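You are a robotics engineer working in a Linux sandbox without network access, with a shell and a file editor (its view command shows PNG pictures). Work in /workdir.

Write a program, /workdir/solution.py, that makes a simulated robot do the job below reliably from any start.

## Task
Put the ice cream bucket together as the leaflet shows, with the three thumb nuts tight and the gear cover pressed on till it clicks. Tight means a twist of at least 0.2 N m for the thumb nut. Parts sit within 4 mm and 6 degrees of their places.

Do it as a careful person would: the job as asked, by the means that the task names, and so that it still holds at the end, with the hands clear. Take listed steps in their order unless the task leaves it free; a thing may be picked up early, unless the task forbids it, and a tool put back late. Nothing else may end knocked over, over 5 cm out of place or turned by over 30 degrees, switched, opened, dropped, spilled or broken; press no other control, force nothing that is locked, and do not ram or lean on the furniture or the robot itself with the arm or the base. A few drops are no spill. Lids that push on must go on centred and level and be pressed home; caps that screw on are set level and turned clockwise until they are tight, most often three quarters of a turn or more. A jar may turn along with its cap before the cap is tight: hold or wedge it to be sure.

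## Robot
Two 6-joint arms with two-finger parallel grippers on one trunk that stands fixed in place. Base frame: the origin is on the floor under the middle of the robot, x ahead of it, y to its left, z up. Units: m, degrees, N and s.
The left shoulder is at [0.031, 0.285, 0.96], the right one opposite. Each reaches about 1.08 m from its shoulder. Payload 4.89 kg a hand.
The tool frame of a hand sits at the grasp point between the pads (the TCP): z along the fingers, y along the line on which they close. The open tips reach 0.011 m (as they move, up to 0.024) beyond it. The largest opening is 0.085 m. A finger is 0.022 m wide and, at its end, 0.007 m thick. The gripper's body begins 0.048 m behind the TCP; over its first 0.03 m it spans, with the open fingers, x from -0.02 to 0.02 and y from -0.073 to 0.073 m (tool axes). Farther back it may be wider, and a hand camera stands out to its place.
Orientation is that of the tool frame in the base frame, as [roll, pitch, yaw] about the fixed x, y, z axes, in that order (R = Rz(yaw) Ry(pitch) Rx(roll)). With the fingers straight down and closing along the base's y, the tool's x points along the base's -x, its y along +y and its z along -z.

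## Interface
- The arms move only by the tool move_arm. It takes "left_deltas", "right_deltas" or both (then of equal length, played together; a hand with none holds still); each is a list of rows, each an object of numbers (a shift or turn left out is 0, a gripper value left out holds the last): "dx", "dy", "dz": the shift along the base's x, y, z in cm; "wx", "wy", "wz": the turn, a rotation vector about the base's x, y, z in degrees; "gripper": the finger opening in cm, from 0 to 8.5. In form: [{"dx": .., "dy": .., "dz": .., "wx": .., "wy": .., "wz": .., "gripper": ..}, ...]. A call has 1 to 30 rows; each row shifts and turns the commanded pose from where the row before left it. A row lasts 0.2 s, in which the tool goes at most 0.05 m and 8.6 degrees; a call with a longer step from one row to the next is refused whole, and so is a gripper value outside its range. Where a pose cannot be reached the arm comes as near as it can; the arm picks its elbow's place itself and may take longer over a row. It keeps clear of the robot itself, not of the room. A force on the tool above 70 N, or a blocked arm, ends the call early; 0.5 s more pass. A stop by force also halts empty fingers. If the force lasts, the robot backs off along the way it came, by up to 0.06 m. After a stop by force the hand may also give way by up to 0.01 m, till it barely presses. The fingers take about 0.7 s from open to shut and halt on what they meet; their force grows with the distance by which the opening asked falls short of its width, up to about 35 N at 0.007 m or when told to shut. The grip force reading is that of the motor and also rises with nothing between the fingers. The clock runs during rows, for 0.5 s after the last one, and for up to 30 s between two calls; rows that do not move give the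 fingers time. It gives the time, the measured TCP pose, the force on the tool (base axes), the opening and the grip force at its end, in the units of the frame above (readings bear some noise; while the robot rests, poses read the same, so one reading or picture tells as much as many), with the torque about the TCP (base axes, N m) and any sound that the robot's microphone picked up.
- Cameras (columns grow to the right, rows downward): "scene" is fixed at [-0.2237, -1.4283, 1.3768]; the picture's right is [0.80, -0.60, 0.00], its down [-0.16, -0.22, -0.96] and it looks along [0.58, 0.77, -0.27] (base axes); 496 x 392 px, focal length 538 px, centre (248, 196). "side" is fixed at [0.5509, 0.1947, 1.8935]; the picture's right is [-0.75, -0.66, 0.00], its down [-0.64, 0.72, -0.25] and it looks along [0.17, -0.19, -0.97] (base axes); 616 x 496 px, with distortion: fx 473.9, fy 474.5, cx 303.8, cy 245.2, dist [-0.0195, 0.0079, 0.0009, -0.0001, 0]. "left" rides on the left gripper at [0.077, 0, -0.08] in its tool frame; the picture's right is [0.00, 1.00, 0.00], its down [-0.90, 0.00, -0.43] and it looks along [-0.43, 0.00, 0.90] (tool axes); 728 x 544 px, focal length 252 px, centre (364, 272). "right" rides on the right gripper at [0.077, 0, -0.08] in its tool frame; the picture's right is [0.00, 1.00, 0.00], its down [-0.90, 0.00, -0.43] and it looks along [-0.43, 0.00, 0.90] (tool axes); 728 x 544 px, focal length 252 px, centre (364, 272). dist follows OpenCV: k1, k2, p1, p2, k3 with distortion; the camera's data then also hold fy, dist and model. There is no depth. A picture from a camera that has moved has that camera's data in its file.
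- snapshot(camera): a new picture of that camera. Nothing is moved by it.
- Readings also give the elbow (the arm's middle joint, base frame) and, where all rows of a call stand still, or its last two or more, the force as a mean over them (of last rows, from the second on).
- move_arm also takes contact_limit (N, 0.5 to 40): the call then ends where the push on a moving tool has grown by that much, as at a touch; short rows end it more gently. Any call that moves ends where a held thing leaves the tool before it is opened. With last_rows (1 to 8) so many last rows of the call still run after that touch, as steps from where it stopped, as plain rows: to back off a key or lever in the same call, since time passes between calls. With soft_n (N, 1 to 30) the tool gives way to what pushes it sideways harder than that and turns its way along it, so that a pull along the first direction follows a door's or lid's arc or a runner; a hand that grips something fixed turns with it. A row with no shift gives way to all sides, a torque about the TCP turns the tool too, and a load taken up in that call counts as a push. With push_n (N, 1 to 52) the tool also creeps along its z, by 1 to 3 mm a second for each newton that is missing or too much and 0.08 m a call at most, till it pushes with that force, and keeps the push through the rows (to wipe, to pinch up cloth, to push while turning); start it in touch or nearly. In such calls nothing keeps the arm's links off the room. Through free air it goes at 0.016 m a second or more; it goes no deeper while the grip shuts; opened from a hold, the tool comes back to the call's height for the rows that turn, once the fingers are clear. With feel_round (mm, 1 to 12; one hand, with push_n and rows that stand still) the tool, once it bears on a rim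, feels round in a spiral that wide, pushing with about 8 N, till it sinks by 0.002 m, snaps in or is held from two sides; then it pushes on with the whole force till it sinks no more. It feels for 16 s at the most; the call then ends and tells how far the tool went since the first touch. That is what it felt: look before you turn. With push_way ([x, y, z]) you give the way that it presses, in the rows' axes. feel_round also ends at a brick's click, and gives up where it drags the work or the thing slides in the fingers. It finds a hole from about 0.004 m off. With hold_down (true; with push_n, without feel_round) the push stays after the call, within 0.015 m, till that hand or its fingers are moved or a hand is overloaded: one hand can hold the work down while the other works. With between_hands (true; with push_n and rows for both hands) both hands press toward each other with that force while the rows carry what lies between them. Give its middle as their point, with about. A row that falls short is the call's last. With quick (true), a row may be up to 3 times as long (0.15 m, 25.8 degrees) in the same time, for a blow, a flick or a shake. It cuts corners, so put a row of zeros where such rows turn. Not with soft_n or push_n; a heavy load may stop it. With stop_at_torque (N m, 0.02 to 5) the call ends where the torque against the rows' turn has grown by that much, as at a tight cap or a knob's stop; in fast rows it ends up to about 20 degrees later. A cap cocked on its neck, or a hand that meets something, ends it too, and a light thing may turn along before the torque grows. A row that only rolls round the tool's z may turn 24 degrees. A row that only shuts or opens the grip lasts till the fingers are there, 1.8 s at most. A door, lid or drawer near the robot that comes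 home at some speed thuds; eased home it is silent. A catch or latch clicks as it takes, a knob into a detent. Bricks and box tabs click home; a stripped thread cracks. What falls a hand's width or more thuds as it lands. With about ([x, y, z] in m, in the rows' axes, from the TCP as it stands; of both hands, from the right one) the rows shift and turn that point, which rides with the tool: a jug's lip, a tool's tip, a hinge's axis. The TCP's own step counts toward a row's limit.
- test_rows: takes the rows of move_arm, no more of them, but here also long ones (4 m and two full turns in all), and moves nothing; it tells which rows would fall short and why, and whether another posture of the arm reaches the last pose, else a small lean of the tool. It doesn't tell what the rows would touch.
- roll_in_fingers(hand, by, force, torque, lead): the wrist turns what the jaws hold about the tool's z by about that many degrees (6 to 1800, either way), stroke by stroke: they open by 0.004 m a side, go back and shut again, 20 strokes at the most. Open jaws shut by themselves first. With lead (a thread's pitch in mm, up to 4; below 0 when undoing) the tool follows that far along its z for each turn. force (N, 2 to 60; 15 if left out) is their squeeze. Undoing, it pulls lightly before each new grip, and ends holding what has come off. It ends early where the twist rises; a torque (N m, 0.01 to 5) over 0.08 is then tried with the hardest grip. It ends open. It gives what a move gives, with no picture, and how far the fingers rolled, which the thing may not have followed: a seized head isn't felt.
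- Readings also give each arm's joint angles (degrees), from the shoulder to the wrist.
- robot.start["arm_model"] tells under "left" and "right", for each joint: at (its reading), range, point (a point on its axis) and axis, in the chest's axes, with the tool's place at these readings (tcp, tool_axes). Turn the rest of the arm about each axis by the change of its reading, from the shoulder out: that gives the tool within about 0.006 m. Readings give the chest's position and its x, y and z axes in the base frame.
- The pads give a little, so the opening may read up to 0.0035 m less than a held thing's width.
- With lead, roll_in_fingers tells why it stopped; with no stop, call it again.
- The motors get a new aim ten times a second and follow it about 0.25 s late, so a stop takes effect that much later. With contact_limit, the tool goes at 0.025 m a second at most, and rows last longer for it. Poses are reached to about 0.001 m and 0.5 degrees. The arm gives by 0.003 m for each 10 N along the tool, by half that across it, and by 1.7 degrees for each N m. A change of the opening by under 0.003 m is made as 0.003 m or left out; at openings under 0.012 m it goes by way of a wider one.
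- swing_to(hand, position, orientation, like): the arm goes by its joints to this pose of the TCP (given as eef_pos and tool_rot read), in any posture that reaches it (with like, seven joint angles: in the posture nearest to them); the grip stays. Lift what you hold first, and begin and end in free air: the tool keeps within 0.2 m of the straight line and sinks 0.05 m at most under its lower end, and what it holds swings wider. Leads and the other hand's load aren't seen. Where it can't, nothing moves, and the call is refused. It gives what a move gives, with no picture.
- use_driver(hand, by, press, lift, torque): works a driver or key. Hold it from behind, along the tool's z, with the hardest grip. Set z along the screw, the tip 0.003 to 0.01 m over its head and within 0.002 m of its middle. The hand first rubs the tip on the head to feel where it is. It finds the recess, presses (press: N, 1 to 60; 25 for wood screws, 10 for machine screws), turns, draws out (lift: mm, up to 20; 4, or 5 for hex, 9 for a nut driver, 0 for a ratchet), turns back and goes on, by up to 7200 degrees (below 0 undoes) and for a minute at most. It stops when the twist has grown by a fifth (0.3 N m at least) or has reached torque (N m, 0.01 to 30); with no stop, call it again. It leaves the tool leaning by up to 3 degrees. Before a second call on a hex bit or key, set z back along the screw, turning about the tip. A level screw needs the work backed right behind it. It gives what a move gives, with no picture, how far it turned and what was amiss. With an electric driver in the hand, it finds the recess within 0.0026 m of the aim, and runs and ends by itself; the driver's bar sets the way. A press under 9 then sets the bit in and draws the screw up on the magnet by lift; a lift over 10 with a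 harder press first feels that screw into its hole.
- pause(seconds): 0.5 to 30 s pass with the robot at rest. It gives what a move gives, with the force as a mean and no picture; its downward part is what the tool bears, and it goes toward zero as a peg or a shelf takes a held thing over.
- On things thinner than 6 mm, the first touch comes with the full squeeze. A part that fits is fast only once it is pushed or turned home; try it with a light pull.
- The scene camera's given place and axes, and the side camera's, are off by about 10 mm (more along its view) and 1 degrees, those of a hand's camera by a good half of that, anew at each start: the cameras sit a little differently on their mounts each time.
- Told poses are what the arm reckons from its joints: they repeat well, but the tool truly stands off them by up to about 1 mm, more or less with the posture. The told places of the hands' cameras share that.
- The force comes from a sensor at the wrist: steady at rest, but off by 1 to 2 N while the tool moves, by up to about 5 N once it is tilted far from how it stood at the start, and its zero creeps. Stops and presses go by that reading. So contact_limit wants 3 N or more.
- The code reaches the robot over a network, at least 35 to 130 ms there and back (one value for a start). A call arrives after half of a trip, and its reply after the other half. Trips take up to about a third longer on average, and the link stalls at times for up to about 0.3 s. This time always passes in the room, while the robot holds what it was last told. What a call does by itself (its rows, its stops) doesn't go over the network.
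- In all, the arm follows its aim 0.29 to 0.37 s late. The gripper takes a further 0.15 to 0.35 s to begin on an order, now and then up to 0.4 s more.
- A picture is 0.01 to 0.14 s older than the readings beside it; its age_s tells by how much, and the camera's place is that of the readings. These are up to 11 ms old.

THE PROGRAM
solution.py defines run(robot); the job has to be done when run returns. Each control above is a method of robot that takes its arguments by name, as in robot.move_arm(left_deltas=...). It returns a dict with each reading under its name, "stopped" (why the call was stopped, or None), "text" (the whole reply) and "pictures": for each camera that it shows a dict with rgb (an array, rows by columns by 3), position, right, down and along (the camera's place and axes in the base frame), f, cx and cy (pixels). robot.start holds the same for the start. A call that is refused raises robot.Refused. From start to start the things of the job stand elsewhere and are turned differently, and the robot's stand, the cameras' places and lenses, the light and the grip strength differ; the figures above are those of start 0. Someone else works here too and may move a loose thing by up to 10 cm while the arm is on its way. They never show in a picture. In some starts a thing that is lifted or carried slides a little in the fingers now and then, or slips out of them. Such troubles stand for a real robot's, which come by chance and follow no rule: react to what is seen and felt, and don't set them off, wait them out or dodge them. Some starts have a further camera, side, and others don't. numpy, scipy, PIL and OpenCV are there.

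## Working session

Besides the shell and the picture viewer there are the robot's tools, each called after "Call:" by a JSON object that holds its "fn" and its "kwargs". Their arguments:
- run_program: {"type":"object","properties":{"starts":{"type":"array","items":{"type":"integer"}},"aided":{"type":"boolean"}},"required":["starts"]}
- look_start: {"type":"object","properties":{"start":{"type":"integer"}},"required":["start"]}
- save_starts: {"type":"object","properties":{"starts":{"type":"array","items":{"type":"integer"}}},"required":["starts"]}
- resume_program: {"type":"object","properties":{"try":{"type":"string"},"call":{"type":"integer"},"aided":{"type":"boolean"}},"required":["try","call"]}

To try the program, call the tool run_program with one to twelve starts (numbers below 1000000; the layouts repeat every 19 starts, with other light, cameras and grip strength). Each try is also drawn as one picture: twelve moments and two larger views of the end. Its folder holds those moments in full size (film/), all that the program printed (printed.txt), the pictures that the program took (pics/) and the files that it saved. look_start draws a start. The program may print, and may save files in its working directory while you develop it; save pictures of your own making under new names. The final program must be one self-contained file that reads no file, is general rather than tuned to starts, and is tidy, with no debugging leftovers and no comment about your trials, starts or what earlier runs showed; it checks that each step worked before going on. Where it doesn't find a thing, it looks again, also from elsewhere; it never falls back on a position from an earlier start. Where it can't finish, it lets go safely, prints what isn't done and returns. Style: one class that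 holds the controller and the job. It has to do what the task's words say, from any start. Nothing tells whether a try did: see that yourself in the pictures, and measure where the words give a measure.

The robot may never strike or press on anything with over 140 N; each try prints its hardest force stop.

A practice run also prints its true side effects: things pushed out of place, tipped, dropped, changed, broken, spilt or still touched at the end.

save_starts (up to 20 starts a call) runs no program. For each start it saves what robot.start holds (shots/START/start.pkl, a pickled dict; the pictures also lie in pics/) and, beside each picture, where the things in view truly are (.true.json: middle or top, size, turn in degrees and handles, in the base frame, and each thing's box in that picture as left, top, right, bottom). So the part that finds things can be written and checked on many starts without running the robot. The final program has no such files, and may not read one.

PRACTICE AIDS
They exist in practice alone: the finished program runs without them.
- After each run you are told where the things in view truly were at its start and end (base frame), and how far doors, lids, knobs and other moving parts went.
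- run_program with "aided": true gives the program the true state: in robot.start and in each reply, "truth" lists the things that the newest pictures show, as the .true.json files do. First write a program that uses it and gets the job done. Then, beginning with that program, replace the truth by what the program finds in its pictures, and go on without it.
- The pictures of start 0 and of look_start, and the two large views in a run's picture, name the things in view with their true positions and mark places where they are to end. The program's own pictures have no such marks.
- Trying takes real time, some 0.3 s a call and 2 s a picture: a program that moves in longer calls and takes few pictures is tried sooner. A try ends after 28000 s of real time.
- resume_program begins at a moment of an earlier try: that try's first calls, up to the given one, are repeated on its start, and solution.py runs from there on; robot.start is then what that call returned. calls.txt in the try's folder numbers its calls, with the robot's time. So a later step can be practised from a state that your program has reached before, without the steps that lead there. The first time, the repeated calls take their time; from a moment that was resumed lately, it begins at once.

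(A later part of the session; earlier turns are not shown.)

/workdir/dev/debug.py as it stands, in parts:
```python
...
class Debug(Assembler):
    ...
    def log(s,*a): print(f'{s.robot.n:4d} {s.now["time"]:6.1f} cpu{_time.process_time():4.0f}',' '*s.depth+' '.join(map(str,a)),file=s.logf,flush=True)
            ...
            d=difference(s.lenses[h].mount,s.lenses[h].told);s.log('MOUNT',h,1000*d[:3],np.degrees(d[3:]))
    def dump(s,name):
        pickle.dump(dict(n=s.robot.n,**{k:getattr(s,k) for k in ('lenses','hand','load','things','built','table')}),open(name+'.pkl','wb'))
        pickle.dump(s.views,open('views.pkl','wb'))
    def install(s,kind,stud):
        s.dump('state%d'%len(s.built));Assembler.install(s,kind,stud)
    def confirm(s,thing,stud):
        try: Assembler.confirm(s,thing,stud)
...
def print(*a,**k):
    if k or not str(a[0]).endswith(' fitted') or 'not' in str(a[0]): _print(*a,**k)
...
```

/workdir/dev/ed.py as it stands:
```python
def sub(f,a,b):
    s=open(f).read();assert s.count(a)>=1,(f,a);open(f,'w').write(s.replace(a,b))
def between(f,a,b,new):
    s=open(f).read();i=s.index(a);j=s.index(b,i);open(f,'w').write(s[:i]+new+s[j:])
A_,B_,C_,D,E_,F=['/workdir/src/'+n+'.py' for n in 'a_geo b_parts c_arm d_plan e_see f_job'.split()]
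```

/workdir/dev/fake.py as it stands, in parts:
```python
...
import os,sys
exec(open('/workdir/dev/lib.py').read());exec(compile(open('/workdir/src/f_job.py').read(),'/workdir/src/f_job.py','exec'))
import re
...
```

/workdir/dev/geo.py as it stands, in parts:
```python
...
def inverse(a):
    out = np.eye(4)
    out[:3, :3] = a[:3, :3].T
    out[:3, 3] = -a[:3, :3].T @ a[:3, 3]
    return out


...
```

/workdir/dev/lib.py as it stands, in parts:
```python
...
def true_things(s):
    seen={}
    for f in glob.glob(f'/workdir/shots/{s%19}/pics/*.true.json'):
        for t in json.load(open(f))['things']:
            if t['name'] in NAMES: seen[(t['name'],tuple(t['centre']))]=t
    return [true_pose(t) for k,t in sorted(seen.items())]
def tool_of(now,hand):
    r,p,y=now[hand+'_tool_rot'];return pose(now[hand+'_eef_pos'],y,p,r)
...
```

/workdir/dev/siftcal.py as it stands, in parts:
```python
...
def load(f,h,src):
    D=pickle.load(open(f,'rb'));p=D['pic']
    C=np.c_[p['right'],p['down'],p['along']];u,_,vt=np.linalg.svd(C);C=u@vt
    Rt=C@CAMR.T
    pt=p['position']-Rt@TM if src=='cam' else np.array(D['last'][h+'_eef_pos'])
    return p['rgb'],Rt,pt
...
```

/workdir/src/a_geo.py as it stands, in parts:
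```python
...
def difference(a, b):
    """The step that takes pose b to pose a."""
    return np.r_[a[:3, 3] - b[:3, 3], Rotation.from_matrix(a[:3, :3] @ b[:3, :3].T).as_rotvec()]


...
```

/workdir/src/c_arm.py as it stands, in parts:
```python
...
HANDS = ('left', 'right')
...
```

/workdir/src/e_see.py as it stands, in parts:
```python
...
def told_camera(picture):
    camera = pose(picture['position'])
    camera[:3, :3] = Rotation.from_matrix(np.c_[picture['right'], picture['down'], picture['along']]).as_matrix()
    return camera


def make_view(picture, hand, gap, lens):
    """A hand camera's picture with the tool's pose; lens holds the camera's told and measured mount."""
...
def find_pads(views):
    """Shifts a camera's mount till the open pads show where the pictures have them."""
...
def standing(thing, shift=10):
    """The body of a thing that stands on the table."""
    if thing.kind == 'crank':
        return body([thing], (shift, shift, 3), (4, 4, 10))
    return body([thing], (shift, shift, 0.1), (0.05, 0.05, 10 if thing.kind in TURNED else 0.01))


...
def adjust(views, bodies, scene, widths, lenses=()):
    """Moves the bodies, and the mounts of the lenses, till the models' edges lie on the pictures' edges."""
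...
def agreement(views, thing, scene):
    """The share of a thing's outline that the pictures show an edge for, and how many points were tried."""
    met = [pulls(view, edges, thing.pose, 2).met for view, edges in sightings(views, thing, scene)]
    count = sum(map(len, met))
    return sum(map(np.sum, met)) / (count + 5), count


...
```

Call:
{"fn": "run_program", "kwargs": {"starts": [0,1,2,5,6,7,8,9,10,11,12,15], "aided": true}}

```text
start 0: the program crashed; ended at 123 s after 45 calls; force stops 0; side effects: none; picture: runs/015_start0/film.png
truly, at the start (base frame, m): ice cream bucket middle [0.802, -0.027, 0.827], turned -86.0 degrees; cream can middle [0.972, -0.258, 0.797], turned 86.0 degrees; dasher middle [0.814, -0.256, 0.822], turned -167.0 degrees; can lid middle [1.03, -0.455, 0.754], turned -57.0 degrees; gear frame middle [0.855, 0.244, 0.763], turned -92.0 degrees; crown gear middle [0.649, 0.295, 0.751], turned -29.0 degrees; bucket crank middle [0.663, -0.405, 0.802], turned -100.0 degrees; gear cover middle [0.787, -0.459, 0.773], turned -41.0 degrees; thumb nut middle [0.633, 0.027, 0.748], turned 9.0 degrees; thumb nut middle [0.634, 0.111, 0.748], turned 32.0 degrees; thumb nut middle [0.641, 0.426, 0.748], turned 74.0 degrees; crank rest middle [0.668, -0.374, 0.792], turned -100.0 degrees
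truly, at the end (base frame, m): ice cream bucket middle [0.68, -0.123, 0.827], turned -83.0 degrees; cream can middle [0.972, -0.258, 0.797], turned 86.0 degrees; dasher middle [0.814, -0.256, 0.822], turned -167.0 degrees; can lid middle [1.03, -0.455, 0.754], turned -57.0 degrees; gear frame middle [0.855, 0.244, 0.763], turned -92.0 degrees; crown gear middle [0.649, 0.295, 0.751], turned -29.0 degrees; bucket crank middle [0.663, -0.405, 0.802], turned -100.0 degrees; gear cover middle [0.787, -0.459, 0.773], turned -41.0 degrees; thumb nut middle [0.633, 0.027, 0.748], turned 9.0 degrees; thumb nut middle [0.634, 0.111, 0.748], turned 32.0 degrees; thumb nut middle [0.641, 0.426, 0.748], turned 74.0 degrees; crank rest middle [0.668, -0.374, 0.792], turned -100.0 degrees
Traceback (most recent call last):
  File "solution.py", line 1661, in run
    try: d.work()
         ~~~~~~^^
  File "solution.py", line 1563, in work
    self.install(kind, stud)
    ~~~~~~~~~~~~^^^^^^^^^^^^
  File "solution.py", line 1640, in install
    s.dump('state%d'%len(s.built));Assembler.install(s,kind,stud)
    ~~~~~~^^^^^^^^^^^^^^^^^^^^^^^^
  File "solution.py", line 1637, in dump
    pickle.dump(dict(n=s.robot.n,**{k:getattr(s,k) for k in ('lenses','hand','load','things','built','table')}),open(name+'.pkl','wb'))
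    ~~~~~~~~~~~^^^^^^^^^^^^^^^^^^^^^^^^^^^^^^^^^^^^^^^^^^^^^^^^^^^^^^^^^^^^^^^^^^^^^^^^^^^^^^^^^^^^^^^^^^^^^^^^^^^^^^^^^^^^^^^^^^^^^^^^
_pickle.PicklingError: Can't pickle <class '<run_path>.Thing'>: import of module '<run_path>' failed

Traceback (most recent call last):
  File "solution.py", line 1663, in run
    d.dump('end');_print('built',len(d.built),'t',round(d.now['time']),'cpu',round(_time.process_time()),'calls',d.robot.n)
    ~~~~~~^^^^^^^
  File "solution.py", line 1637, in dump
    pickle.dump(dict(n=s.robot.n,**{k:getattr(s,k) for k in ('lenses','hand','load','things','built','table')}),open(name+'.pkl','wb'))
    ~~~~~~~~~~~^^^^^^^^^^^^^^^^^^^^^^^^^^^^^^^^^^^^^^^^^^^^^^^^^^^^^^^^^^^^^^^^^^^^^^^^^^^^^^^^^^^^^^^^^^^^^^^^^^^^^^^^^^^^^^^^^^^^^^^^
_pickle.PicklingError: Can't pickle <class '<run_path>.Thing'>: import of module '<run_path>' failed

start 1: the program crashed; ended at 228 s after 93 calls; force stops 0; side effects: none; picture: runs/015_start1/film.png
truly, at the start (base frame, m): ice cream bucket middle [0.801, -0.056, 0.827], turned -179.0 degrees; cream can middle [1.063, -0.201, 0.797], turned 156.0 degrees; dasher middle [0.839, -0.302, 0.822], turned -145.0 degrees; can lid middle [0.869, -0.465, 0.754], turned 166.0 degrees; gear frame middle [0.856, 0.214, 0.763], turned -92.0 degrees; crown gear middle [0.668, 0.368, 0.751], turned -53.0 degrees; bucket crank middle [0.631, -0.427, 0.802], turned -96.0 degrees; gear cover middle [0.605, -0.178, 0.773], turned -19.0 degrees; thumb nut middle [0.824, 0.455, 0.748], turned -174.0 degrees; thumb nut middle [0.652, 0.176, 0.748], turned -38.0 degrees; thumb nut middle [0.604, 0.021, 0.748], turned -19.0 degrees; crank rest middle [0.634, -0.395, 0.792], turned -96.0 degrees
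truly, at the end (base frame, m): ice cream bucket middle [0.704, -0.017, 0.827], turned -178.0 degrees; cream can middle [1.063, -0.201, 0.797], turned 156.0 degrees; dasher middle [0.839, -0.302, 0.822], turned -145.0 degrees; can lid middle [0.869, -0.465, 0.754], turned 166.0 degrees; gear frame middle [0.856, 0.214, 0.763], turned -92.0 degrees; crown gear middle [0.668, 0.368, 0.751], turned -53.0 degrees; bucket crank middle [0.631, -0.427, 0.802], turned -96.0 degrees; gear cover middle [0.605, -0.178, 0.773], turned -19.0 degrees; thumb nut middle [0.824, 0.455, 0.748], turned -174.0 degrees; thumb nut middle [0.652, 0.176, 0.748], turned -38.0 degrees; thumb nut middle [0.648, 0.25, 0.748], turned -18.0 degrees; crank rest middle [0.634, -0.395, 0.792], turned -96.0 degrees
Traceback (most recent call last):
  File "solution.py", line 1661, in run
    try: d.work()
         ~~~~~~^^
  File "solution.py", line 1563, in work
    self.install(kind, stud)
    ~~~~~~~~~~~~^^^^^^^^^^^^
  File "solution.py", line 1640, in install
    s.dump('state%d'%len(s.built));Assembler.install(s,kind,stud)
    ~~~~~~^^^^^^^^^^^^^^^^^^^^^^^^
  File "solution.py", line 1637, in dump
    pickle.dump(dict(n=s.robot.n,**{k:getattr(s,k) for k in ('lenses','hand','load','things','built','table')}),open(name+'.pkl','wb'))
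    ~~~~~~~~~~~^^^^^^^^^^^^^^^^^^^^^^^^^^^^^^^^^^^^^^^^^^^^^^^^^^^^^^^^^^^^^^^^^^^^^^^^^^^^^^^^^^^^^^^^^^^^^^^^^^^^^^^^^^^^^^^^^^^^^^^^
_pickle.PicklingError: Can't pickle <class '<run_path>.Thing'>: import of module '<run_path>' failed

Traceback (most recent call last):
  File "solution.py", line 1663, in run
    d.dump('end');_print('built',len(d.built),'t',round(d.now['time']),'cpu',round(_time.process_time()),'calls',d.robot.n)
    ~~~~~~^^^^^^^
  File "solution.py", line 1637, in dump
    pickle.dump(dict(n=s.robot.n,**{k:getattr(s,k) for k in ('lenses','hand','load','things','built','table')}),open(name+'.pkl','wb'))
    ~~~~~~~~~~~^^^^^^^^^^^^^^^^^^^^^^^^^^^^^^^^^^^^^^^^^^^^^^^^^^^^^^^^^^^^^^^^^^^^^^^^^^^^^^^^^^^^^^^^^^^^^^^^^^^^^^^^^^^^^^^^^^^^^^^^
_pickle.PicklingError: Can't pickle <class '<run_path>.Thing'>: import of module '<run_path>' failed

start 2: the program crashed; ended at 228 s after 91 calls; force stops 0; side effects: none; picture: runs/015_start2/film.png
truly, at the start (base frame, m): ice cream bucket middle [0.724, -0.104, 0.827], turned -94.0 degrees; cream can middle [0.953, -0.277, 0.797], turned 33.0 degrees; dasher middle [0.779, -0.322, 0.822], turned -146.0 degrees; can lid middle [0.987, -0.469, 0.754], turned -100.0 degrees; gear frame middle [0.831, 0.21, 0.763], turned 0.0 degrees; crown gear middle [0.636, 0.424, 0.751], turned -76.0 degrees; bucket crank middle [0.639, -0.418, 0.802], turned -91.0 degrees; gear cover middle [0.75, -0.491, 0.773], turned -43.0 degrees; thumb nut middle [0.618, 0.211, 0.748], turned 128.0 degrees; thumb nut middle [0.719, 0.048, 0.748], turned -174.0 degrees; thumb nut middle [0.823, 0.375, 0.748], turned 123.0 degrees; crank rest middle [0.64, -0.387, 0.792], turned -91.0 degrees
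truly, at the end (base frame, m): ice cream bucket middle [0.724, -0.104, 0.827], turned -94.0 degrees; cream can middle [0.953, -0.277, 0.797], turned 33.0 degrees; dasher middle [0.779, -0.322, 0.822], turned -146.0 degrees; can lid middle [0.987, -0.469, 0.754], turned -100.0 degrees; gear frame middle [0.831, 0.21, 0.763], turned 0.0 degrees; crown gear middle [0.636, 0.424, 0.751], turned -76.0 degrees; bucket crank middle [0.639, -0.418, 0.802], turned -91.0 degrees; gear cover middle [0.75, -0.491, 0.773], turned -43.0 degrees; thumb nut middle [0.618, 0.211, 0.748], turned 128.0 degrees; thumb nut middle [0.719, 0.048, 0.748], turned -174.0 degrees; thumb nut middle [0.823, 0.375, 0.748], turned 123.0 degrees; crank rest middle [0.64, -0.387, 0.792], turned -91.0 degrees
not found: bucket, can, dasher, nut. Not done: can, dasher, lid, frame, nut, nut, nut, gear, crank, cover
Traceback (most recent call last):
  File "solution.py", line 1663, in run
    d.dump('end');_print('built',len(d.built),'t',round(d.now['time']),'cpu',round(_time.process_time()),'calls',d.robot.n)
    ~~~~~~^^^^^^^
  File "solution.py", line 1637, in dump
    pickle.dump(dict(n=s.robot.n,**{k:getattr(s,k) for k in ('lenses','hand','load','things','built','table')}),open(name+'.pkl','wb'))
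    ~~~~~~~~~~~^^^^^^^^^^^^^^^^^^^^^^^^^^^^^^^^^^^^^^^^^^^^^^^^^^^^^^^^^^^^^^^^^^^^^^^^^^^^^^^^^^^^^^^^^^^^^^^^^^^^^^^^^^^^^^^^^^^^^^^^
_pickle.PicklingError: Can't pickle <class '<run_path>.Thing'>: import of module '<run_path>' failed

start 5: the program crashed; ended at 226 s after 91 calls; force stops 0; side effects: none; picture: runs/015_start5/film.png
truly, at the start (base frame, m): ice cream bucket middle [0.786, -0.09, 0.827], turned -146.0 degrees; cream can middle [1.093, -0.221, 0.797], turned 69.0 degrees; dasher middle [0.805, -0.321, 0.822], turned -82.0 degrees; can lid middle [0.945, -0.477, 0.754], turned -46.0 degrees; gear frame middle [0.879, 0.259, 0.763], turned -177.0 degrees; crown gear middle [0.701, 0.194, 0.751], turned -120.0 degrees; bucket crank middle [0.699, -0.444, 0.802], turned -86.0 degrees; gear cover middle [0.745, -0.591, 0.773], turned 179.0 degrees; thumb nut middle [0.703, 0.433, 0.748], turned 36.0 degrees; thumb nut middle [0.662, 0.264, 0.748], turned -23.0 degrees; thumb nut middle [0.837, 0.428, 0.748], turned -120.0 degrees
truly, at the end (base frame, m): ice cream bucket middle [0.786, -0.09, 0.827], turned -146.0 degrees; cream can middle [1.093, -0.221, 0.797], turned 69.0 degrees; dasher middle [0.805, -0.321, 0.822], turned -82.0 degrees; can lid middle [0.945, -0.477, 0.754], turned -46.0 degrees; gear frame middle [0.879, 0.259, 0.763], turned -177.0 degrees; crown gear middle [0.701, 0.194, 0.751], turned -120.0 degrees; bucket crank middle [0.699, -0.444, 0.802], turned -86.0 degrees; gear cover middle [0.745, -0.591, 0.773], turned 179.0 degrees; thumb nut middle [0.703, 0.433, 0.748], turned 36.0 degrees; thumb nut middle [0.662, 0.264, 0.748], turned -23.0 degrees; thumb nut middle [0.837, 0.428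, 0.748], turned -120.0 degrees; crank rest middle [0.697, -0.413, 0.792], turned -86.0 degrees
not found: can, dasher. Not done: can, dasher, lid, frame, nut, nut, nut, gear, crank, cover
Traceback (most recent call last):
  File "solution.py", line 1663, in run
    d.dump('end');_print('built',len(d.built),'t',round(d.now['time']),'cpu',round(_time.process_time()),'calls',d.robot.n)
    ~~~~~~^^^^^^^
  File "solution.py", line 1637, in dump
    pickle.dump(dict(n=s.robot.n,**{k:getattr(s,k) for k in ('lenses','hand','load','things','built','table')}),open(name+'.pkl','wb'))
    ~~~~~~~~~~~^^^^^^^^^^^^^^^^^^^^^^^^^^^^^^^^^^^^^^^^^^^^^^^^^^^^^^^^^^^^^^^^^^^^^^^^^^^^^^^^^^^^^^^^^^^^^^^^^^^^^^^^^^^^^^^^^^^^^^^^
_pickle.PicklingError: Can't pickle <class '<run_path>.Thing'>: import of module '<run_path>' failed

start 6: the program crashed; ended at 333 s after 152 calls; force stops 0; side effects: none; picture: runs/015_start6/film.png
truly, at the start (base frame, m): ice cream bucket middle [0.847, -0.126, 0.827], turned -88.0 degrees; cream can middle [0.963, -0.351, 0.797], turned -81.0 degrees; dasher middle [0.721, -0.321, 0.822], turned 169.0 degrees; can lid middle [0.979, -0.546, 0.754], turned 114.0 degrees; gear frame middle [0.899, 0.147, 0.763], turned -11.0 degrees; crown gear middle [0.758, 0.36, 0.751], turned 54.0 degrees; bucket crank middle [0.68, -0.498, 0.802], turned -90.0 degrees; gear cover middle [0.79, -0.56, 0.773], turned 110.0 degrees; thumb nut middle [0.705, 0.029, 0.748], turned -88.0 degrees; thumb nut middle [0.664, -0.053, 0.748], turned 105.0 degrees; thumb nut middle [0.722, 0.173, 0.748], turned -117.0 degrees; crank rest middle [0.68, -0.467, 0.792], turned -90.0 degrees
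truly, at the end (base frame, m): ice cream bucket middle [0.732, -0.047, 0.827], turned -90.0 degrees; cream can middle [0.963, -0.351, 0.797], turned -81.0 degrees; dasher middle [0.721, -0.321, 0.822], turned 169.0 degrees; can lid middle [0.979, -0.546, 0.754], turned 114.0 degrees; gear frame middle [0.899, 0.147, 0.763], turned -11.0 degrees; crown gear middle [0.758, 0.36, 0.751], turned 54.0 degrees; bucket crank middle [0.68, -0.498, 0.802], turned -90.0 degrees; gear cover middle [0.79, -0.56, 0.773], turned 110.0 degrees; thumb nut middle [0.675, 0.225, 0.748], turned -88.0 degrees; thumb nut middle [0.675, 0.125, 0.748], turned 105.0 degrees; thumb nut middle [0.722, 0.173, 0.748], turned -117.0 degrees
Traceback (most recent call last):
  File "solution.py", line 1661, in run
    try: d.work()
         ~~~~~~^^
  File "solution.py", line 1563, in work
    self.install(kind, stud)
    ~~~~~~~~~~~~^^^^^^^^^^^^
  File "solution.py", line 1640, in install
    s.dump('state%d'%len(s.built));Assembler.install(s,kind,stud)
    ~~~~~~^^^^^^^^^^^^^^^^^^^^^^^^
  File "solution.py", line 1637, in dump
    pickle.dump(dict(n=s.robot.n,**{k:getattr(s,k) for k in ('lenses','hand','load','things','built','table')}),open(name+'.pkl','wb'))
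    ~~~~~~~~~~~^^^^^^^^^^^^^^^^^^^^^^^^^^^^^^^^^^^^^^^^^^^^^^^^^^^^^^^^^^^^^^^^^^^^^^^^^^^^^^^^^^^^^^^^^^^^^^^^^^^^^^^^^^^^^^^^^^^^^^^^
_pickle.PicklingError: Can't pickle <class '<run_path>.Thing'>: import of module '<run_path>' failed

Traceback (most recent call last):
  File "solution.py", line 1663, in run
    d.dump('end');_print('built',len(d.built),'t',round(d.now['time']),'cpu',round(_time.process_time()),'calls',d.robot.n)
    ~~~~~~^^^^^^^
  File "solution.py", line 1637, in dump
    pickle.dump(dict(n=s.robot.n,**{k:getattr(s,k) for k in ('lenses','hand','load','things','built','table')}),open(name+'.pkl','wb'))
    ~~~~~~~~~~~^^^^^^^^^^^^^^^^^^^^^^^^^^^^^^^^^^^^^^^^^^^^^^^^^^^^^^^^^^^^^^^^^^^^^^^^^^^^^^^^^^^^^^^^^^^^^^^^^^^^^^^^^^^^^^^^^^^^^^^^
_pickle.PicklingError: Can't pickle <class '<run_path>.Thing'>: import of module '<run_path>' failed

start 7: the program crashed; ended at 218 s after 93 calls; force stops 0; side effects: none; picture: runs/015_start7/film.png
truly, at the start (base frame, m): ice cream bucket middle [0.817, -0.054, 0.827], turned 0.0 degrees; cream can middle [0.875, -0.344, 0.797], turned 86.0 degrees; dasher middle [0.741, -0.343, 0.822], turned -75.0 degrees; can lid middle [1.112, -0.413, 0.754], turned -95.0 degrees; gear frame middle [0.835, 0.247, 0.763], turned 74.0 degrees; crown gear middle [0.631, 0.24, 0.751], turned -113.0 degrees; bucket crank middle [0.982, -0.224, 0.766], turned 2.0 degrees; gear cover middle [0.789, -0.482, 0.773], turned 37.0 degrees; thumb nut middle [0.663, 0.023, 0.748], turned 173.0 degrees; thumb nut middle [0.648, 0.133, 0.748], turned -98.0 degrees; thumb nut middle [0.651, 0.362, 0.748], turned -122.0 degrees; crank rest middle [0.653, -0.461, 0.792], turned -90.0 degrees
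truly, at the end (base frame, m): ice cream bucket middle [0.679, -0.031, 0.827], turned 2.0 degrees; cream can middle [0.875, -0.344, 0.797], turned 86.0 degrees; dasher middle [0.741, -0.343, 0.822], turned -75.0 degrees; can lid middle [1.112, -0.413, 0.754], turned -95.0 degrees; gear frame middle [0.835, 0.247, 0.763], turned 74.0 degrees; crown gear middle [0.631, 0.24, 0.751], turned -113.0 degrees; bucket crank middle [0.982, -0.224, 0.766], turned 2.0 degrees; gear cover middle [0.789, -0.482, 0.773], turned 37.0 degrees; thumb nut middle [0.725, 0.15, 0.748], turned -173.0 degrees; thumb nut middle [0.648, 0.133, 0.748], turned -98.0 degrees; thumb nut middle [0.651, 0.362, 0.748], turned -122.0 degrees
Traceback (most recent call last):
  File "solution.py", line 1661, in run
    try: d.work()
         ~~~~~~^^
  File "solution.py", line 1563, in work
    self.install(kind, stud)
    ~~~~~~~~~~~~^^^^^^^^^^^^
  File "solution.py", line 1640, in install
    s.dump('state%d'%len(s.built));Assembler.install(s,kind,stud)
    ~~~~~~^^^^^^^^^^^^^^^^^^^^^^^^
  File "solution.py", line 1637, in dump
    pickle.dump(dict(n=s.robot.n,**{k:getattr(s,k) for k in ('lenses','hand','load','things','built','table')}),open(name+'.pkl','wb'))
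    ~~~~~~~~~~~^^^^^^^^^^^^^^^^^^^^^^^^^^^^^^^^^^^^^^^^^^^^^^^^^^^^^^^^^^^^^^^^^^^^^^^^^^^^^^^^^^^^^^^^^^^^^^^^^^^^^^^^^^^^^^^^^^^^^^^^
_pickle.PicklingError: Can't pickle <class '<run_path>.Thing'>: import of module '<run_path>' failed

Traceback (most recent call last):
  File "solution.py", line 1663, in run
    d.dump('end');_print('built',len(d.built),'t',round(d.now['time']),'cpu',round(_time.process_time()),'calls',d.robot.n)
    ~~~~~~^^^^^^^
  File "solution.py", line 1637, in dump
    pickle.dump(dict(n=s.robot.n,**{k:getattr(s,k) for k in ('lenses','hand','load','things','built','table')}),open(name+'.pkl','wb'))
    ~~~~~~~~~~~^^^^^^^^^^^^^^^^^^^^^^^^^^^^^^^^^^^^^^^^^^^^^^^^^^^^^^^^^^^^^^^^^^^^^^^^^^^^^^^^^^^^^^^^^^^^^^^^^^^^^^^^^^^^^^^^^^^^^^^^
_pickle.PicklingError: Can't pickle <class '<run_path>.Thing'>: import of module '<run_path>' failed

start 8: the program crashed; ended at 262 s after 109 calls; force stops 0; side effects: none; picture: runs/015_start8/film.png
truly, at the start (base frame, m): ice cream bucket middle [0.859, -0.045, 0.827], turned -101.0 degrees; cream can middle [1.098, -0.243, 0.797], turned -156.0 degrees; dasher middle [0.927, -0.28, 0.822], turned 131.0 degrees; can lid middle [0.835, -0.518, 0.754], turned -4.0 degrees; gear frame middle [0.839, 0.247, 0.763], turned -89.0 degrees; crown gear middle [0.664, 0.349, 0.751], turned 89.0 degrees; bucket crank middle [0.661, -0.199, 0.766], turned 75.0 degrees; gear cover middle [0.803, -0.372, 0.773], turned -103.0 degrees; thumb nut middle [0.683, 0.038, 0.748], turned 1.0 degrees; thumb nut middle [0.722, 0.485, 0.748], turned -106.0 degrees; thumb nut middle [0.721, 0.427, 0.748], turned -22.0 degrees; crank rest middle [0.703, -0.361, 0.792], turned -90.0 degrees
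truly, at the end (base frame, m): ice cream bucket middle [0.744, -0.037, 0.827], turned -96.0 degrees; cream can middle [1.098, -0.243, 0.797], turned -156.0 degrees; dasher middle [0.927, -0.28, 0.822], turned 131.0 degrees; can lid middle [0.835, -0.518, 0.754], turned -4.0 degrees; gear frame middle [0.839, 0.247, 0.763], turned -89.0 degrees; crown gear middle [0.664, 0.349, 0.751], turned 89.0 degrees; bucket crank middle [0.75, -0.224, 0.766], turned 0.0 degrees; gear cover middle [0.803, -0.372, 0.773], turned -103.0 degrees; thumb nut middle [0.675, 0.125, 0.748], turned 1.0 degrees; thumb nut middle [0.722, 0.485, 0.748], turned -106.0 degrees; thumb nut middle [0.721, 0.427, 0.748], turned -22.0 degrees; crank rest middle [0.703, -0.361, 0.792], turned -90.0 degrees
Traceback (most recent call last):
  File "solution.py", line 1661, in run
    try: d.work()
         ~~~~~~^^
  File "solution.py", line 1563, in work
    self.install(kind, stud)
    ~~~~~~~~~~~~^^^^^^^^^^^^
  File "solution.py", line 1640, in install
    s.dump('state%d'%len(s.built));Assembler.install(s,kind,stud)
    ~~~~~~^^^^^^^^^^^^^^^^^^^^^^^^
  File "solution.py", line 1637, in dump
    pickle.dump(dict(n=s.robot.n,**{k:getattr(s,k) for k in ('lenses','hand','load','things','built','table')}),open(name+'.pkl','wb'))
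    ~~~~~~~~~~~^^^^^^^^^^^^^^^^^^^^^^^^^^^^^^^^^^^^^^^^^^^^^^^^^^^^^^^^^^^^^^^^^^^^^^^^^^^^^^^^^^^^^^^^^^^^^^^^^^^^^^^^^^^^^^^^^^^^^^^^
_pickle.PicklingError: Can't pickle <class '<run_path>.Thing'>: import of module '<run_path>' failed

Traceback (most recent call last):
  File "solution.py", line 1663, in run
    d.dump('end');_print('built',len(d.built),'t',round(d.now['time']),'cpu',round(_time.process_time()),'calls',d.robot.n)
    ~~~~~~^^^^^^^
  File "solution.py", line 1637, in dump
    pickle.dump(dict(n=s.robot.n,**{k:getattr(s,k) for k in ('lenses','hand','load','things','built','table')}),open(name+'.pkl','wb'))
    ~~~~~~~~~~~^^^^^^^^^^^^^^^^^^^^^^^^^^^^^^^^^^^^^^^^^^^^^^^^^^^^^^^^^^^^^^^^^^^^^^^^^^^^^^^^^^^^^^^^^^^^^^^^^^^^^^^^^^^^^^^^^^^^^^^^
_pickle.PicklingError: Can't pickle <class '<run_path>.Thing'>: import of module '<run_path>' failed

start 9: the program crashed; ended at 259 s after 109 calls; force stops 0; side effects: none; picture: runs/015_start9/film.png
truly, at the start (base frame, m): ice cream bucket middle [0.833, -0.028, 0.827], turned -1.0 degrees; cream can middle [1.02, -0.301, 0.797], turned -151.0 degrees; dasher middle [0.77, -0.286, 0.822], turned -51.0 degrees; can lid middle [0.99, -0.461, 0.754], turned 46.0 degrees; gear frame middle [0.813, 0.262, 0.763], turned 96.0 degrees; crown gear middle [0.663, 0.444, 0.751], turned 9.0 degrees; bucket crank middle [0.662, -0.14, 0.766], turned 92.0 degrees; gear cover middle [0.801, -0.453, 0.773], turned 34.0 degrees; thumb nut middle [0.645, 0.073, 0.748], turned -171.0 degrees; thumb nut middle [0.651, 0.012, 0.748], turned -86.0 degrees; thumb nut middle [0.639, 0.13, 0.748], turned 84.0 degrees; crank rest middle [0.653, -0.361, 0.792], turned -90.0 degrees
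truly, at the end (base frame, m): ice cream bucket middle [0.717, -0.067, 0.827], turned -2.0 degrees; cream can middle [1.02, -0.301, 0.797], turned -151.0 degrees; dasher middle [0.77, -0.286, 0.822], turned -51.0 degrees; can lid middle [0.99, -0.461, 0.754], turned 46.0 degrees; gear frame middle [0.813, 0.262, 0.763], turned 96.0 degrees; crown gear middle [0.663, 0.444, 0.751], turned 9.0 degrees; bucket crank middle [0.725, -0.551, 0.766], turned 2.0 degrees; gear cover middle [0.801, -0.453, 0.773], turned 34.0 degrees; thumb nut middle [0.645, 0.073, 0.748], turned -171.0 degrees; thumb nut middle [0.724, 0.15, 0.748], turned -70.0 degrees; thumb nut middle [0.639, 0.13, 0.748], turned 84.0 degrees; crank rest middle [0.653, -0.361, 0.792], turned -90.0 degrees
Traceback (most recent call last):
  File "solution.py", line 1661, in run
    try: d.work()
         ~~~~~~^^
  File "solution.py", line 1563, in work
    self.install(kind, stud)
    ~~~~~~~~~~~~^^^^^^^^^^^^
  File "solution.py", line 1640, in install
    s.dump('state%d'%len(s.built));Assembler.install(s,kind,stud)
    ~~~~~~^^^^^^^^^^^^^^^^^^^^^^^^
  File "solution.py", line 1637, in dump
    pickle.dump(dict(n=s.robot.n,**{k:getattr(s,k) for k in ('lenses','hand','load','things','built','table')}),open(name+'.pkl','wb'))
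    ~~~~~~~~~~~^^^^^^^^^^^^^^^^^^^^^^^^^^^^^^^^^^^^^^^^^^^^^^^^^^^^^^^^^^^^^^^^^^^^^^^^^^^^^^^^^^^^^^^^^^^^^^^^^^^^^^^^^^^^^^^^^^^^^^^^
_pickle.PicklingError: Can't pickle <class '<run_path>.Thing'>: import of module '<run_path>' failed

Traceback (most recent call last):
  File "solution.py", line 1663, in run
    d.dump('end');_print('built',len(d.built),'t',round(d.now['time']),'cpu',round(_time.process_time()),'calls',d.robot.n)
    ~~~~~~^^^^^^^
  File "solution.py", line 1637, in dump
    pickle.dump(dict(n=s.robot.n,**{k:getattr(s,k) for k in ('lenses','hand','load','things','built','table')}),open(name+'.pkl','wb'))
    ~~~~~~~~~~~^^^^^^^^^^^^^^^^^^^^^^^^^^^^^^^^^^^^^^^^^^^^^^^^^^^^^^^^^^^^^^^^^^^^^^^^^^^^^^^^^^^^^^^^^^^^^^^^^^^^^^^^^^^^^^^^^^^^^^^^
_pickle.PicklingError: Can't pickle <class '<run_path>.Thing'>: import of module '<run_path>' failed

start 10: the program crashed; ended at 199 s after 82 calls; force stops 0; side effects: none; picture: runs/015_start10/film.png
truly, at the start (base frame, m): ice cream bucket middle [0.83, -0.013, 0.827], turned 0.0 degrees; cream can middle [0.944, -0.296, 0.797], turned -110.0 degrees; dasher middle [0.64, -0.23, 0.822], turned -91.0 degrees; can lid middle [0.786, -0.269, 0.754], turned 155.0 degrees; gear frame middle [0.834, 0.262, 0.763], turned -94.0 degrees; crown gear middle [0.631, 0.293, 0.751], turned -157.0 degrees; bucket crank middle [0.652, -0.083, 0.766], turned 75.0 degrees; gear cover middle [0.897, -0.485, 0.773], turned 48.0 degrees; thumb nut middle [0.673, 0.195, 0.748], turned 79.0 degrees; thumb nut middle [0.729, 0.43, 0.748], turned -152.0 degrees; thumb nut middle [0.625, -0.006, 0.748], turned 163.0 degrees; crank rest middle [0.653, -0.361, 0.792], turned -90.0 degrees
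truly, at the end (base frame, m): ice cream bucket middle [0.695, -0.017, 0.827], turned -2.0 degrees; cream can middle [0.944, -0.296, 0.797], turned -110.0 degrees; dasher middle [0.64, -0.23, 0.822], turned -91.0 degrees; can lid middle [0.786, -0.269, 0.754], turned 155.0 degrees; gear frame middle [0.834, 0.262, 0.763], turned -94.0 degrees; crown gear middle [0.631, 0.293, 0.751], turned -157.0 degrees; bucket crank middle [0.75, -0.451, 0.766], turned 46.0 degrees; gear cover middle [0.897, -0.485, 0.773], turned 48.0 degrees; thumb nut middle [0.673, 0.195, 0.748], turned 79.0 degrees; thumb nut middle [0.729, 0.43, 0.748], turned -152.0 degrees; thumb nut middle [0.625, 0.15, 0.748], turned 163.0 degrees; crank rest middle [0.653, -0.361, 0.792], turned -90.0 degrees
Traceback (most recent call last):
  File "solution.py", line 1661, in run
    try: d.work()
         ~~~~~~^^
  File "solution.py", line 1563, in work
    self.install(kind, stud)
    ~~~~~~~~~~~~^^^^^^^^^^^^
  File "solution.py", line 1640, in install
    s.dump('state%d'%len(s.built));Assembler.install(s,kind,stud)
    ~~~~~~^^^^^^^^^^^^^^^^^^^^^^^^
  File "solution.py", line 1637, in dump
    pickle.dump(dict(n=s.robot.n,**{k:getattr(s,k) for k in ('lenses','hand','load','things','built','table')}),open(name+'.pkl','wb'))
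    ~~~~~~~~~~~^^^^^^^^^^^^^^^^^^^^^^^^^^^^^^^^^^^^^^^^^^^^^^^^^^^^^^^^^^^^^^^^^^^^^^^^^^^^^^^^^^^^^^^^^^^^^^^^^^^^^^^^^^^^^^^^^^^^^^^^
_pickle.PicklingError: Can't pickle <class '<run_path>.Thing'>: import of module '<run_path>' failed

Traceback (most recent call last):
  File "solution.py", line 1663, in run
    d.dump('end');_print('built',len(d.built),'t',round(d.now['time']),'cpu',round(_time.process_time()),'calls',d.robot.n)
    ~~~~~~^^^^^^^
  File "solution.py", line 1637, in dump
    pickle.dump(dict(n=s.robot.n,**{k:getattr(s,k) for k in ('lenses','hand','load','things','built','table')}),open(name+'.pkl','wb'))
    ~~~~~~~~~~~^^^^^^^^^^^^^^^^^^^^^^^^^^^^^^^^^^^^^^^^^^^^^^^^^^^^^^^^^^^^^^^^^^^^^^^^^^^^^^^^^^^^^^^^^^^^^^^^^^^^^^^^^^^^^^^^^^^^^^^^
_pickle.PicklingError: Can't pickle <class '<run_path>.Thing'>: import of module '<run_path>' failed

start 11: the program crashed; ended at 156 s after 61 calls; force stops 0; side effects: none; picture: runs/015_start11/film.png
truly, at the start (base frame, m): ice cream bucket middle [0.801, -0.001, 0.827], turned 1.0 degrees; cream can middle [0.865, -0.256, 0.797], turned -81.0 degrees; dasher middle [0.65, -0.249, 0.822], turned 30.0 degrees; can lid middle [1.026, -0.262, 0.754], turned 46.0 degrees; gear frame middle [0.836, 0.294, 0.763], turned -85.0 degrees; crown gear middle [0.63, 0.398, 0.751], turned 101.0 degrees; bucket crank middle [0.635, -0.429, 0.802], turned -87.0 degrees; gear cover middle [0.756, -0.388, 0.773], turned -96.0 degrees; thumb nut middle [0.597, 0.247, 0.748], turned -74.0 degrees; thumb nut middle [0.637, 0.041, 0.748], turned 154.0 degrees; thumb nut middle [0.647, 0.329, 0.748], turned -111.0 degrees; crank rest middle [0.633, -0.398, 0.792], turned -87.0 degrees
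truly, at the end (base frame, m): ice cream bucket middle [0.702, -0.004, 0.827], turned -1.0 degrees; cream can middle [0.865, -0.256, 0.797], turned -81.0 degrees; dasher middle [0.65, -0.249, 0.822], turned 30.0 degrees; can lid middle [1.026, -0.262, 0.754], turned 46.0 degrees; gear frame middle [0.836, 0.294, 0.763], turned -85.0 degrees; crown gear middle [0.63, 0.398, 0.751], turned 101.0 degrees; bucket crank middle [0.635, -0.429, 0.802], turned -87.0 degrees; gear cover middle [0.756, -0.388, 0.773], turned -96.0 degrees; thumb nut middle [0.597, 0.247, 0.748], turned -74.0 degrees; thumb nut middle [0.675, 0.2, 0.748], turned 154.0 degrees; thumb nut middle [0.647, 0.329, 0.748], turned -111.0 degrees; crank rest middle [0.633, -0.398, 0.792], turned -87.0 degrees
Traceback (most recent call last):
  File "solution.py", line 1661, in run
    try: d.work()
         ~~~~~~^^
  File "solution.py", line 1563, in work
    self.install(kind, stud)
    ~~~~~~~~~~~~^^^^^^^^^^^^
  File "solution.py", line 1640, in install
    s.dump('state%d'%len(s.built));Assembler.install(s,kind,stud)
    ~~~~~~^^^^^^^^^^^^^^^^^^^^^^^^
  File "solution.py", line 1637, in dump
    pickle.dump(dict(n=s.robot.n,**{k:getattr(s,k) for k in ('lenses','hand','load','things','built','table')}),open(name+'.pkl','wb'))
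    ~~~~~~~~~~~^^^^^^^^^^^^^^^^^^^^^^^^^^^^^^^^^^^^^^^^^^^^^^^^^^^^^^^^^^^^^^^^^^^^^^^^^^^^^^^^^^^^^^^^^^^^^^^^^^^^^^^^^^^^^^^^^^^^^^^^
_pickle.PicklingError: Can't pickle <class '<run_path>.Thing'>: import of module '<run_path>' failed

Traceback (most recent call last):
  File "solution.py", line 1663, in run
    d.dump('end');_print('built',len(d.built),'t',round(d.now['time']),'cpu',round(_time.process_time()),'calls',d.robot.n)
    ~~~~~~^^^^^^^
  File "solution.py", line 1637, in dump
    pickle.dump(dict(n=s.robot.n,**{k:getattr(s,k) for k in ('lenses','hand','load','things','built','table')}),open(name+'.pkl','wb'))
    ~~~~~~~~~~~^^^^^^^^^^^^^^^^^^^^^^^^^^^^^^^^^^^^^^^^^^^^^^^^^^^^^^^^^^^^^^^^^^^^^^^^^^^^^^^^^^^^^^^^^^^^^^^^^^^^^^^^^^^^^^^^^^^^^^^^
_pickle.PicklingError: Can't pickle <class '<run_path>.Thing'>: import of module '<run_path>' failed

start 12: the program crashed; ended at 237 s after 91 calls; force stops 0; side effects: none; picture: runs/015_start12/film.png
truly, at the start (base frame, m): ice cream bucket middle [0.736, 0.058, 0.827], turned -177.0 degrees; cream can middle [0.974, -0.261, 0.797], turned -37.0 degrees; dasher middle [0.725, -0.146, 0.822], turned 111.0 degrees; can lid middle [1.001, -0.458, 0.754], turned -28.0 degrees; gear frame middle [0.846, 0.438, 0.763], turned 93.0 degrees; crown gear middle [0.635, 0.388, 0.751], turned -52.0 degrees; bucket crank middle [0.72, -0.345, 0.802], turned -100.0 degrees; gear cover middle [0.992, -0.066, 0.773], turned -28.0 degrees; thumb nut middle [0.777, 0.255, 0.748], turned -136.0 degrees; thumb nut middle [0.663, 0.264, 0.748], turned -164.0 degrees; thumb nut middle [0.646, 0.47, 0.748], turned -158.0 degrees; crank rest middle [0.726, -0.314, 0.792], turned -100.0 degrees
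truly, at the end (base frame, m): ice cream bucket middle [0.736, 0.058, 0.827], turned -177.0 degrees; cream can middle [0.974, -0.261, 0.797], turned -37.0 degrees; dasher middle [0.725, -0.146, 0.822], turned 111.0 degrees; can lid middle [1.001, -0.458, 0.754], turned -28.0 degrees; gear frame middle [0.846, 0.438, 0.763], turned 93.0 degrees; crown gear middle [0.635, 0.388, 0.751], turned -52.0 degrees; bucket crank middle [0.72, -0.345, 0.802], turned -100.0 degrees; gear cover middle [0.992, -0.066, 0.773], turned -28.0 degrees; thumb nut middle [0.777, 0.255, 0.748], turned -136.0 degrees; thumb nut middle [0.663, 0.264, 0.748], turned -164.0 degrees; thumb nut middle [0.646, 0.47, 0.748], turned -158.0 degrees; crank rest middle [0.726, -0.314, 0.792], turned -100.0 degrees
Traceback (most recent call last):
  File "solution.py", line 1661, in run
    try: d.work()
         ~~~~~~^^
  File "solution.py", line 1563, in work
    self.install(kind, stud)
    ~~~~~~~~~~~~^^^^^^^^^^^^
  File "solution.py", line 1640, in install
    s.dump('state%d'%len(s.built));Assembler.install(s,kind,stud)
    ~~~~~~^^^^^^^^^^^^^^^^^^^^^^^^
  File "solution.py", line 1637, in dump
    pickle.dump(dict(n=s.robot.n,**{k:getattr(s,k) for k in ('lenses','hand','load','things','built','table')}),open(name+'.pkl','wb'))
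    ~~~~~~~~~~~^^^^^^^^^^^^^^^^^^^^^^^^^^^^^^^^^^^^^^^^^^^^^^^^^^^^^^^^^^^^^^^^^^^^^^^^^^^^^^^^^^^^^^^^^^^^^^^^^^^^^^^^^^^^^^^^^^^^^^^^
_pickle.PicklingError: Can't pickle <class '<run_path>.Thing'>: import of module '<run_path>' failed

Traceback (most recent call last):
  File "solution.py", line 1663, in run
    d.dump('end');_print('built',len(d.built),'t',round(d.now['time']),'cpu',round(_time.process_time()),'calls',d.robot.n)
    ~~~~~~^^^^^^^
  File "solution.py", line 1637, in dump
    pickle.dump(dict(n=s.robot.n,**{k:getattr(s,k) for k in ('lenses','hand','load','things','built','table')}),open(name+'.pkl','wb'))
    ~~~~~~~~~~~^^^^^^^^^^^^^^^^^^^^^^^^^^^^^^^^^^^^^^^^^^^^^^^^^^^^^^^^^^^^^^^^^^^^^^^^^^^^^^^^^^^^^^^^^^^^^^^^^^^^^^^^^^^^^^^^^^^^^^^^
_pickle.PicklingError: Can't pickle <class '<run_path>.Thing'>: import of module '<run_path>' failed

start 15: the program crashed; ended at 242 s after 91 calls; force stops 0; side effects: none; picture: runs/015_start15/film.png
truly, at the start (base frame, m): ice cream bucket middle [0.879, 0.01, 0.827], turned 93.0 degrees; cream can middle [0.953, -0.188, 0.797], turned -109.0 degrees; dasher middle [0.814, -0.253, 0.822], turned -154.0 degrees; can lid middle [0.975, -0.342, 0.754], turned 13.0 degrees; gear frame middle [0.888, 0.35, 0.763], turned -86.0 degrees; crown gear middle [0.686, 0.093, 0.751], turned -76.0 degrees; bucket crank middle [0.696, -0.236, 0.802], turned -84.0 degrees; gear cover middle [0.833, -0.385, 0.773], turned -32.0 degrees; thumb nut middle [0.706, -0.098, 0.748], turned 108.0 degrees; thumb nut middle [0.905, 0.527, 0.748], turned 110.0 degrees; thumb nut middle [0.708, 0.17, 0.748], turned -136.0 degrees; crank rest middle [0.693, -0.205, 0.792], turned -84.0 degrees
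truly, at the end (base frame, m): ice cream bucket middle [0.879, 0.01, 0.827], turned 93.0 degrees; cream can middle [0.953, -0.188, 0.797], turned -109.0 degrees; dasher middle [0.814, -0.253, 0.822], turned -154.0 degrees; can lid middle [0.975, -0.342, 0.754], turned 13.0 degrees; gear frame middle [0.888, 0.35, 0.763], turned -86.0 degrees; crown gear middle [0.686, 0.093, 0.751], turned -76.0 degrees; bucket crank middle [0.696, -0.236, 0.802], turned -84.0 degrees; gear cover middle [0.833, -0.385, 0.773], turned -32.0 degrees; thumb nut middle [0.706, -0.098, 0.748], turned 108.0 degrees; thumb nut middle [0.905, 0.527, 0.748], turned 110.0 degrees; thumb nut middle [0.708, 0.17, 0.748], turned -136.0 degrees
not found: dasher, crank. Not done: can, dasher, lid, frame, nut, nut, nut, gear, crank, cover
Traceback (most recent call last):
  File "solution.py", line 1663, in run
    d.dump('end');_print('built',len(d.built),'t',round(d.now['time']),'cpu',round(_time.process_time()),'calls',d.robot.n)
    ~~~~~~^^^^^^^
  File "solution.py", line 1637, in dump
    pickle.dump(dict(n=s.robot.n,**{k:getattr(s,k) for k in ('lenses','hand','load','things','built','table')}),open(name+'.pkl','wb'))
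    ~~~~~~~~~~~^^^^^^^^^^^^^^^^^^^^^^^^^^^^^^^^^^^^^^^^^^^^^^^^^^^^^^^^^^^^^^^^^^^^^^^^^^^^^^^^^^^^^^^^^^^^^^^^^^^^^^^^^^^^^^^^^^^^^^^^
_pickle.PicklingError: Can't pickle <class '<run_path>.Thing'>: import of module '<run_path>' failed
```

```bash
cd /workdir && python - <<'E'
exec(open('/workdir/dev/ed.py').read())
between('dev/debug.py',"    def dump(s,name):","    def install",'''    def dump(s,name):
        try:
            pickle.dump(s.views,open('views.pkl','wb'))
            pickle.dump(dict(n=s.robot.n,lenses=s.lenses,hand=s.hand,table=s.table,things=[(t.kind,t.pose) for t in s.things],built=[s.things.index(t) for t in s.built]),open(name+'.pkl','wb'))
        except Exception as e: s.log('dump failed',e)
''')
open('dev/lib.py','a').write('''
def pic_files(d): return sorted((f for f in glob.glob(f'{d}/pics/*.json') if 'true' not in f and '/000_' not in f),key=lambda f:int(os.path.basename(f).split('_')[0]))
def picture_of(f):
    p=json.load(open(f));p['rgb']=cv2.imread(f[:-4]+'png')[...,::-1].copy();return p
def told_mounts():
    st=pickle.load(open('/workdir/shots/0/start.pkl','rb'));out={}
    for h in HANDS:
        told=inverse(tool_of(st,h))@told_camera(st['pictures'][h]);out[h]=SimpleNamespace(told=told,mount=told.copy())
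    return out
def replay_views(d,first=0,count=14,lenses=None):
    lenses=lenses or told_mounts();V=[]
    for f in pic_files(d)[first:first+count]:
        h='left' if f.endswith('left.json') else 'right';v=make_view(picture_of(f),h,0.085,lenses[h]);v.file=f;V.append(v)
    return V,lenses
''')
E
cat > dev/t5.py <<'E'
exec(open('/workdir/dev/lib.py').read())
for d in sys.argv[1:]:
    s=int(d.split('start')[1]);V,L=replay_views(d)
    for h in HANDS: find_pads([v for v in V if v.hand==h])
    adjust(V,[],[],(3,2,2),list(L.values()))
    m0={h:difference(L[h].mount,L[h].told) for h in HANDS}
    th=true_things(s)
    print(s,'before',' '.join('%s %.2f'%(t.kind[:3],agreement(V,t,th)[0]) for t in th))
    for _ in range(2): adjust(V,[standing(t,2) for t in th],th,(6,5,4,3,2,2,1.5),list(L.values()))
    print('  after',' '.join('%s %.2f'%(t.kind[:3],agreement(V,t,th)[0]) for t in th))
    for h in HANDS:
        d=difference(L[h].mount,L[h].told);print('  ',h,1000*m0[h][:3],np.degrees(m0[h][3:]),'->',1000*d[:3],np.degrees(d[3:]))
E
python dev/t5.py runs/015_start{2,5,12,15}
```

```text
2 before cra 0.28 lid 0.45 res 0.35 can 0.51 gea 0.53 das 0.43 cov 0.47 fra 0.44 buc 0.58 nut 0.43 nut 0.31 nut 0.37
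  after cra 0.65 lid 0.93 res 0.71 can 0.78 gea 0.86 das 0.72 cov 0.90 fra 0.71 buc 0.70 nut 0.82 nut 0.60 nut 0.82
   left [-8.86 -3.3  11.53] [-0.03  0.12 -0.24] -> [-9.23 -3.29 11.09] [ 0.14  0.46 -0.36]
   right [-3.76 -7.27 13.63] [-0.62 -0.33  0.3 ] -> [-3.61 -7.41 13.96] [-0.72 -0.55  0.28]
5 before cra 0.28 lid 0.24 can 0.33 gea 0.47 das 0.38 cov 0.09 fra 0.40 buc 0.35 nut 0.40 nut 0.42 nut 0.42
  after cra 0.57 lid 0.85 can 0.65 gea 0.74 das 0.70 cov 0.88 fra 0.82 buc 0.64 nut 0.83 nut 0.84 nut 0.83
   left [-6.27  2.16  4.4 ] [ 0.17  0.15 -0.1 ] -> [-6.51  2.14  4.15] [ 0.29  0.37 -0.21]
   right [1.24 5.54 6.19] [ 0.25 -0.16  0.  ] -> [1.72 4.03 5.89] [ 0.53 -0.44 -0.99]
12 before cra 0.28 lid 0.30 res 0.34 can 0.32 gea 0.40 das 0.34 cov 0.36 fra 0.34 buc 0.40 nut 0.28 nut 0.51 nut 0.42
  after cra 0.60 lid 0.90 res 0.71 can 0.76 gea 0.84 das 0.70 cov 0.82 fra 0.85 buc 0.79 nut 0.91 nut 0.87 nut 0.88
   left [-4.96  2.75 12.53] [0.37 0.08 0.18] -> [-5.02  1.67 11.8 ] [ 0.66  0.24 -0.61]
   right [-4.79 -0.46  5.52] [-0.09  0.02 -0.31] -> [-3.68 -1.16  5.73] [-0.72 -0.14  0.03]
15 before cra 0.36 lid 0.28 res 0.43 can 0.40 gea 0.38 das 0.42 cov 0.29 fra 0.41 buc 0.45 nut 0.30 nut 0.38 nut 0.25
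  after cra 0.60 lid 0.92 res 0.66 can 0.74 gea 0.67 das 0.73 cov 0.90 fra 0.77 buc 0.70 nut 0.68 nut 0.74 nut 0.85
   left [-7.79  1.59  5.81] [ 0.42  0.45 -0.11] -> [-8.1   2.18  5.4 ] [0.65 0.78 0.08]
   right [-0.53 -0.18  5.65] [ 0.12 -0.17 -0.16] -> [-0.33 -1.33  5.66] [ 0.05 -0.39 -0.76]
```

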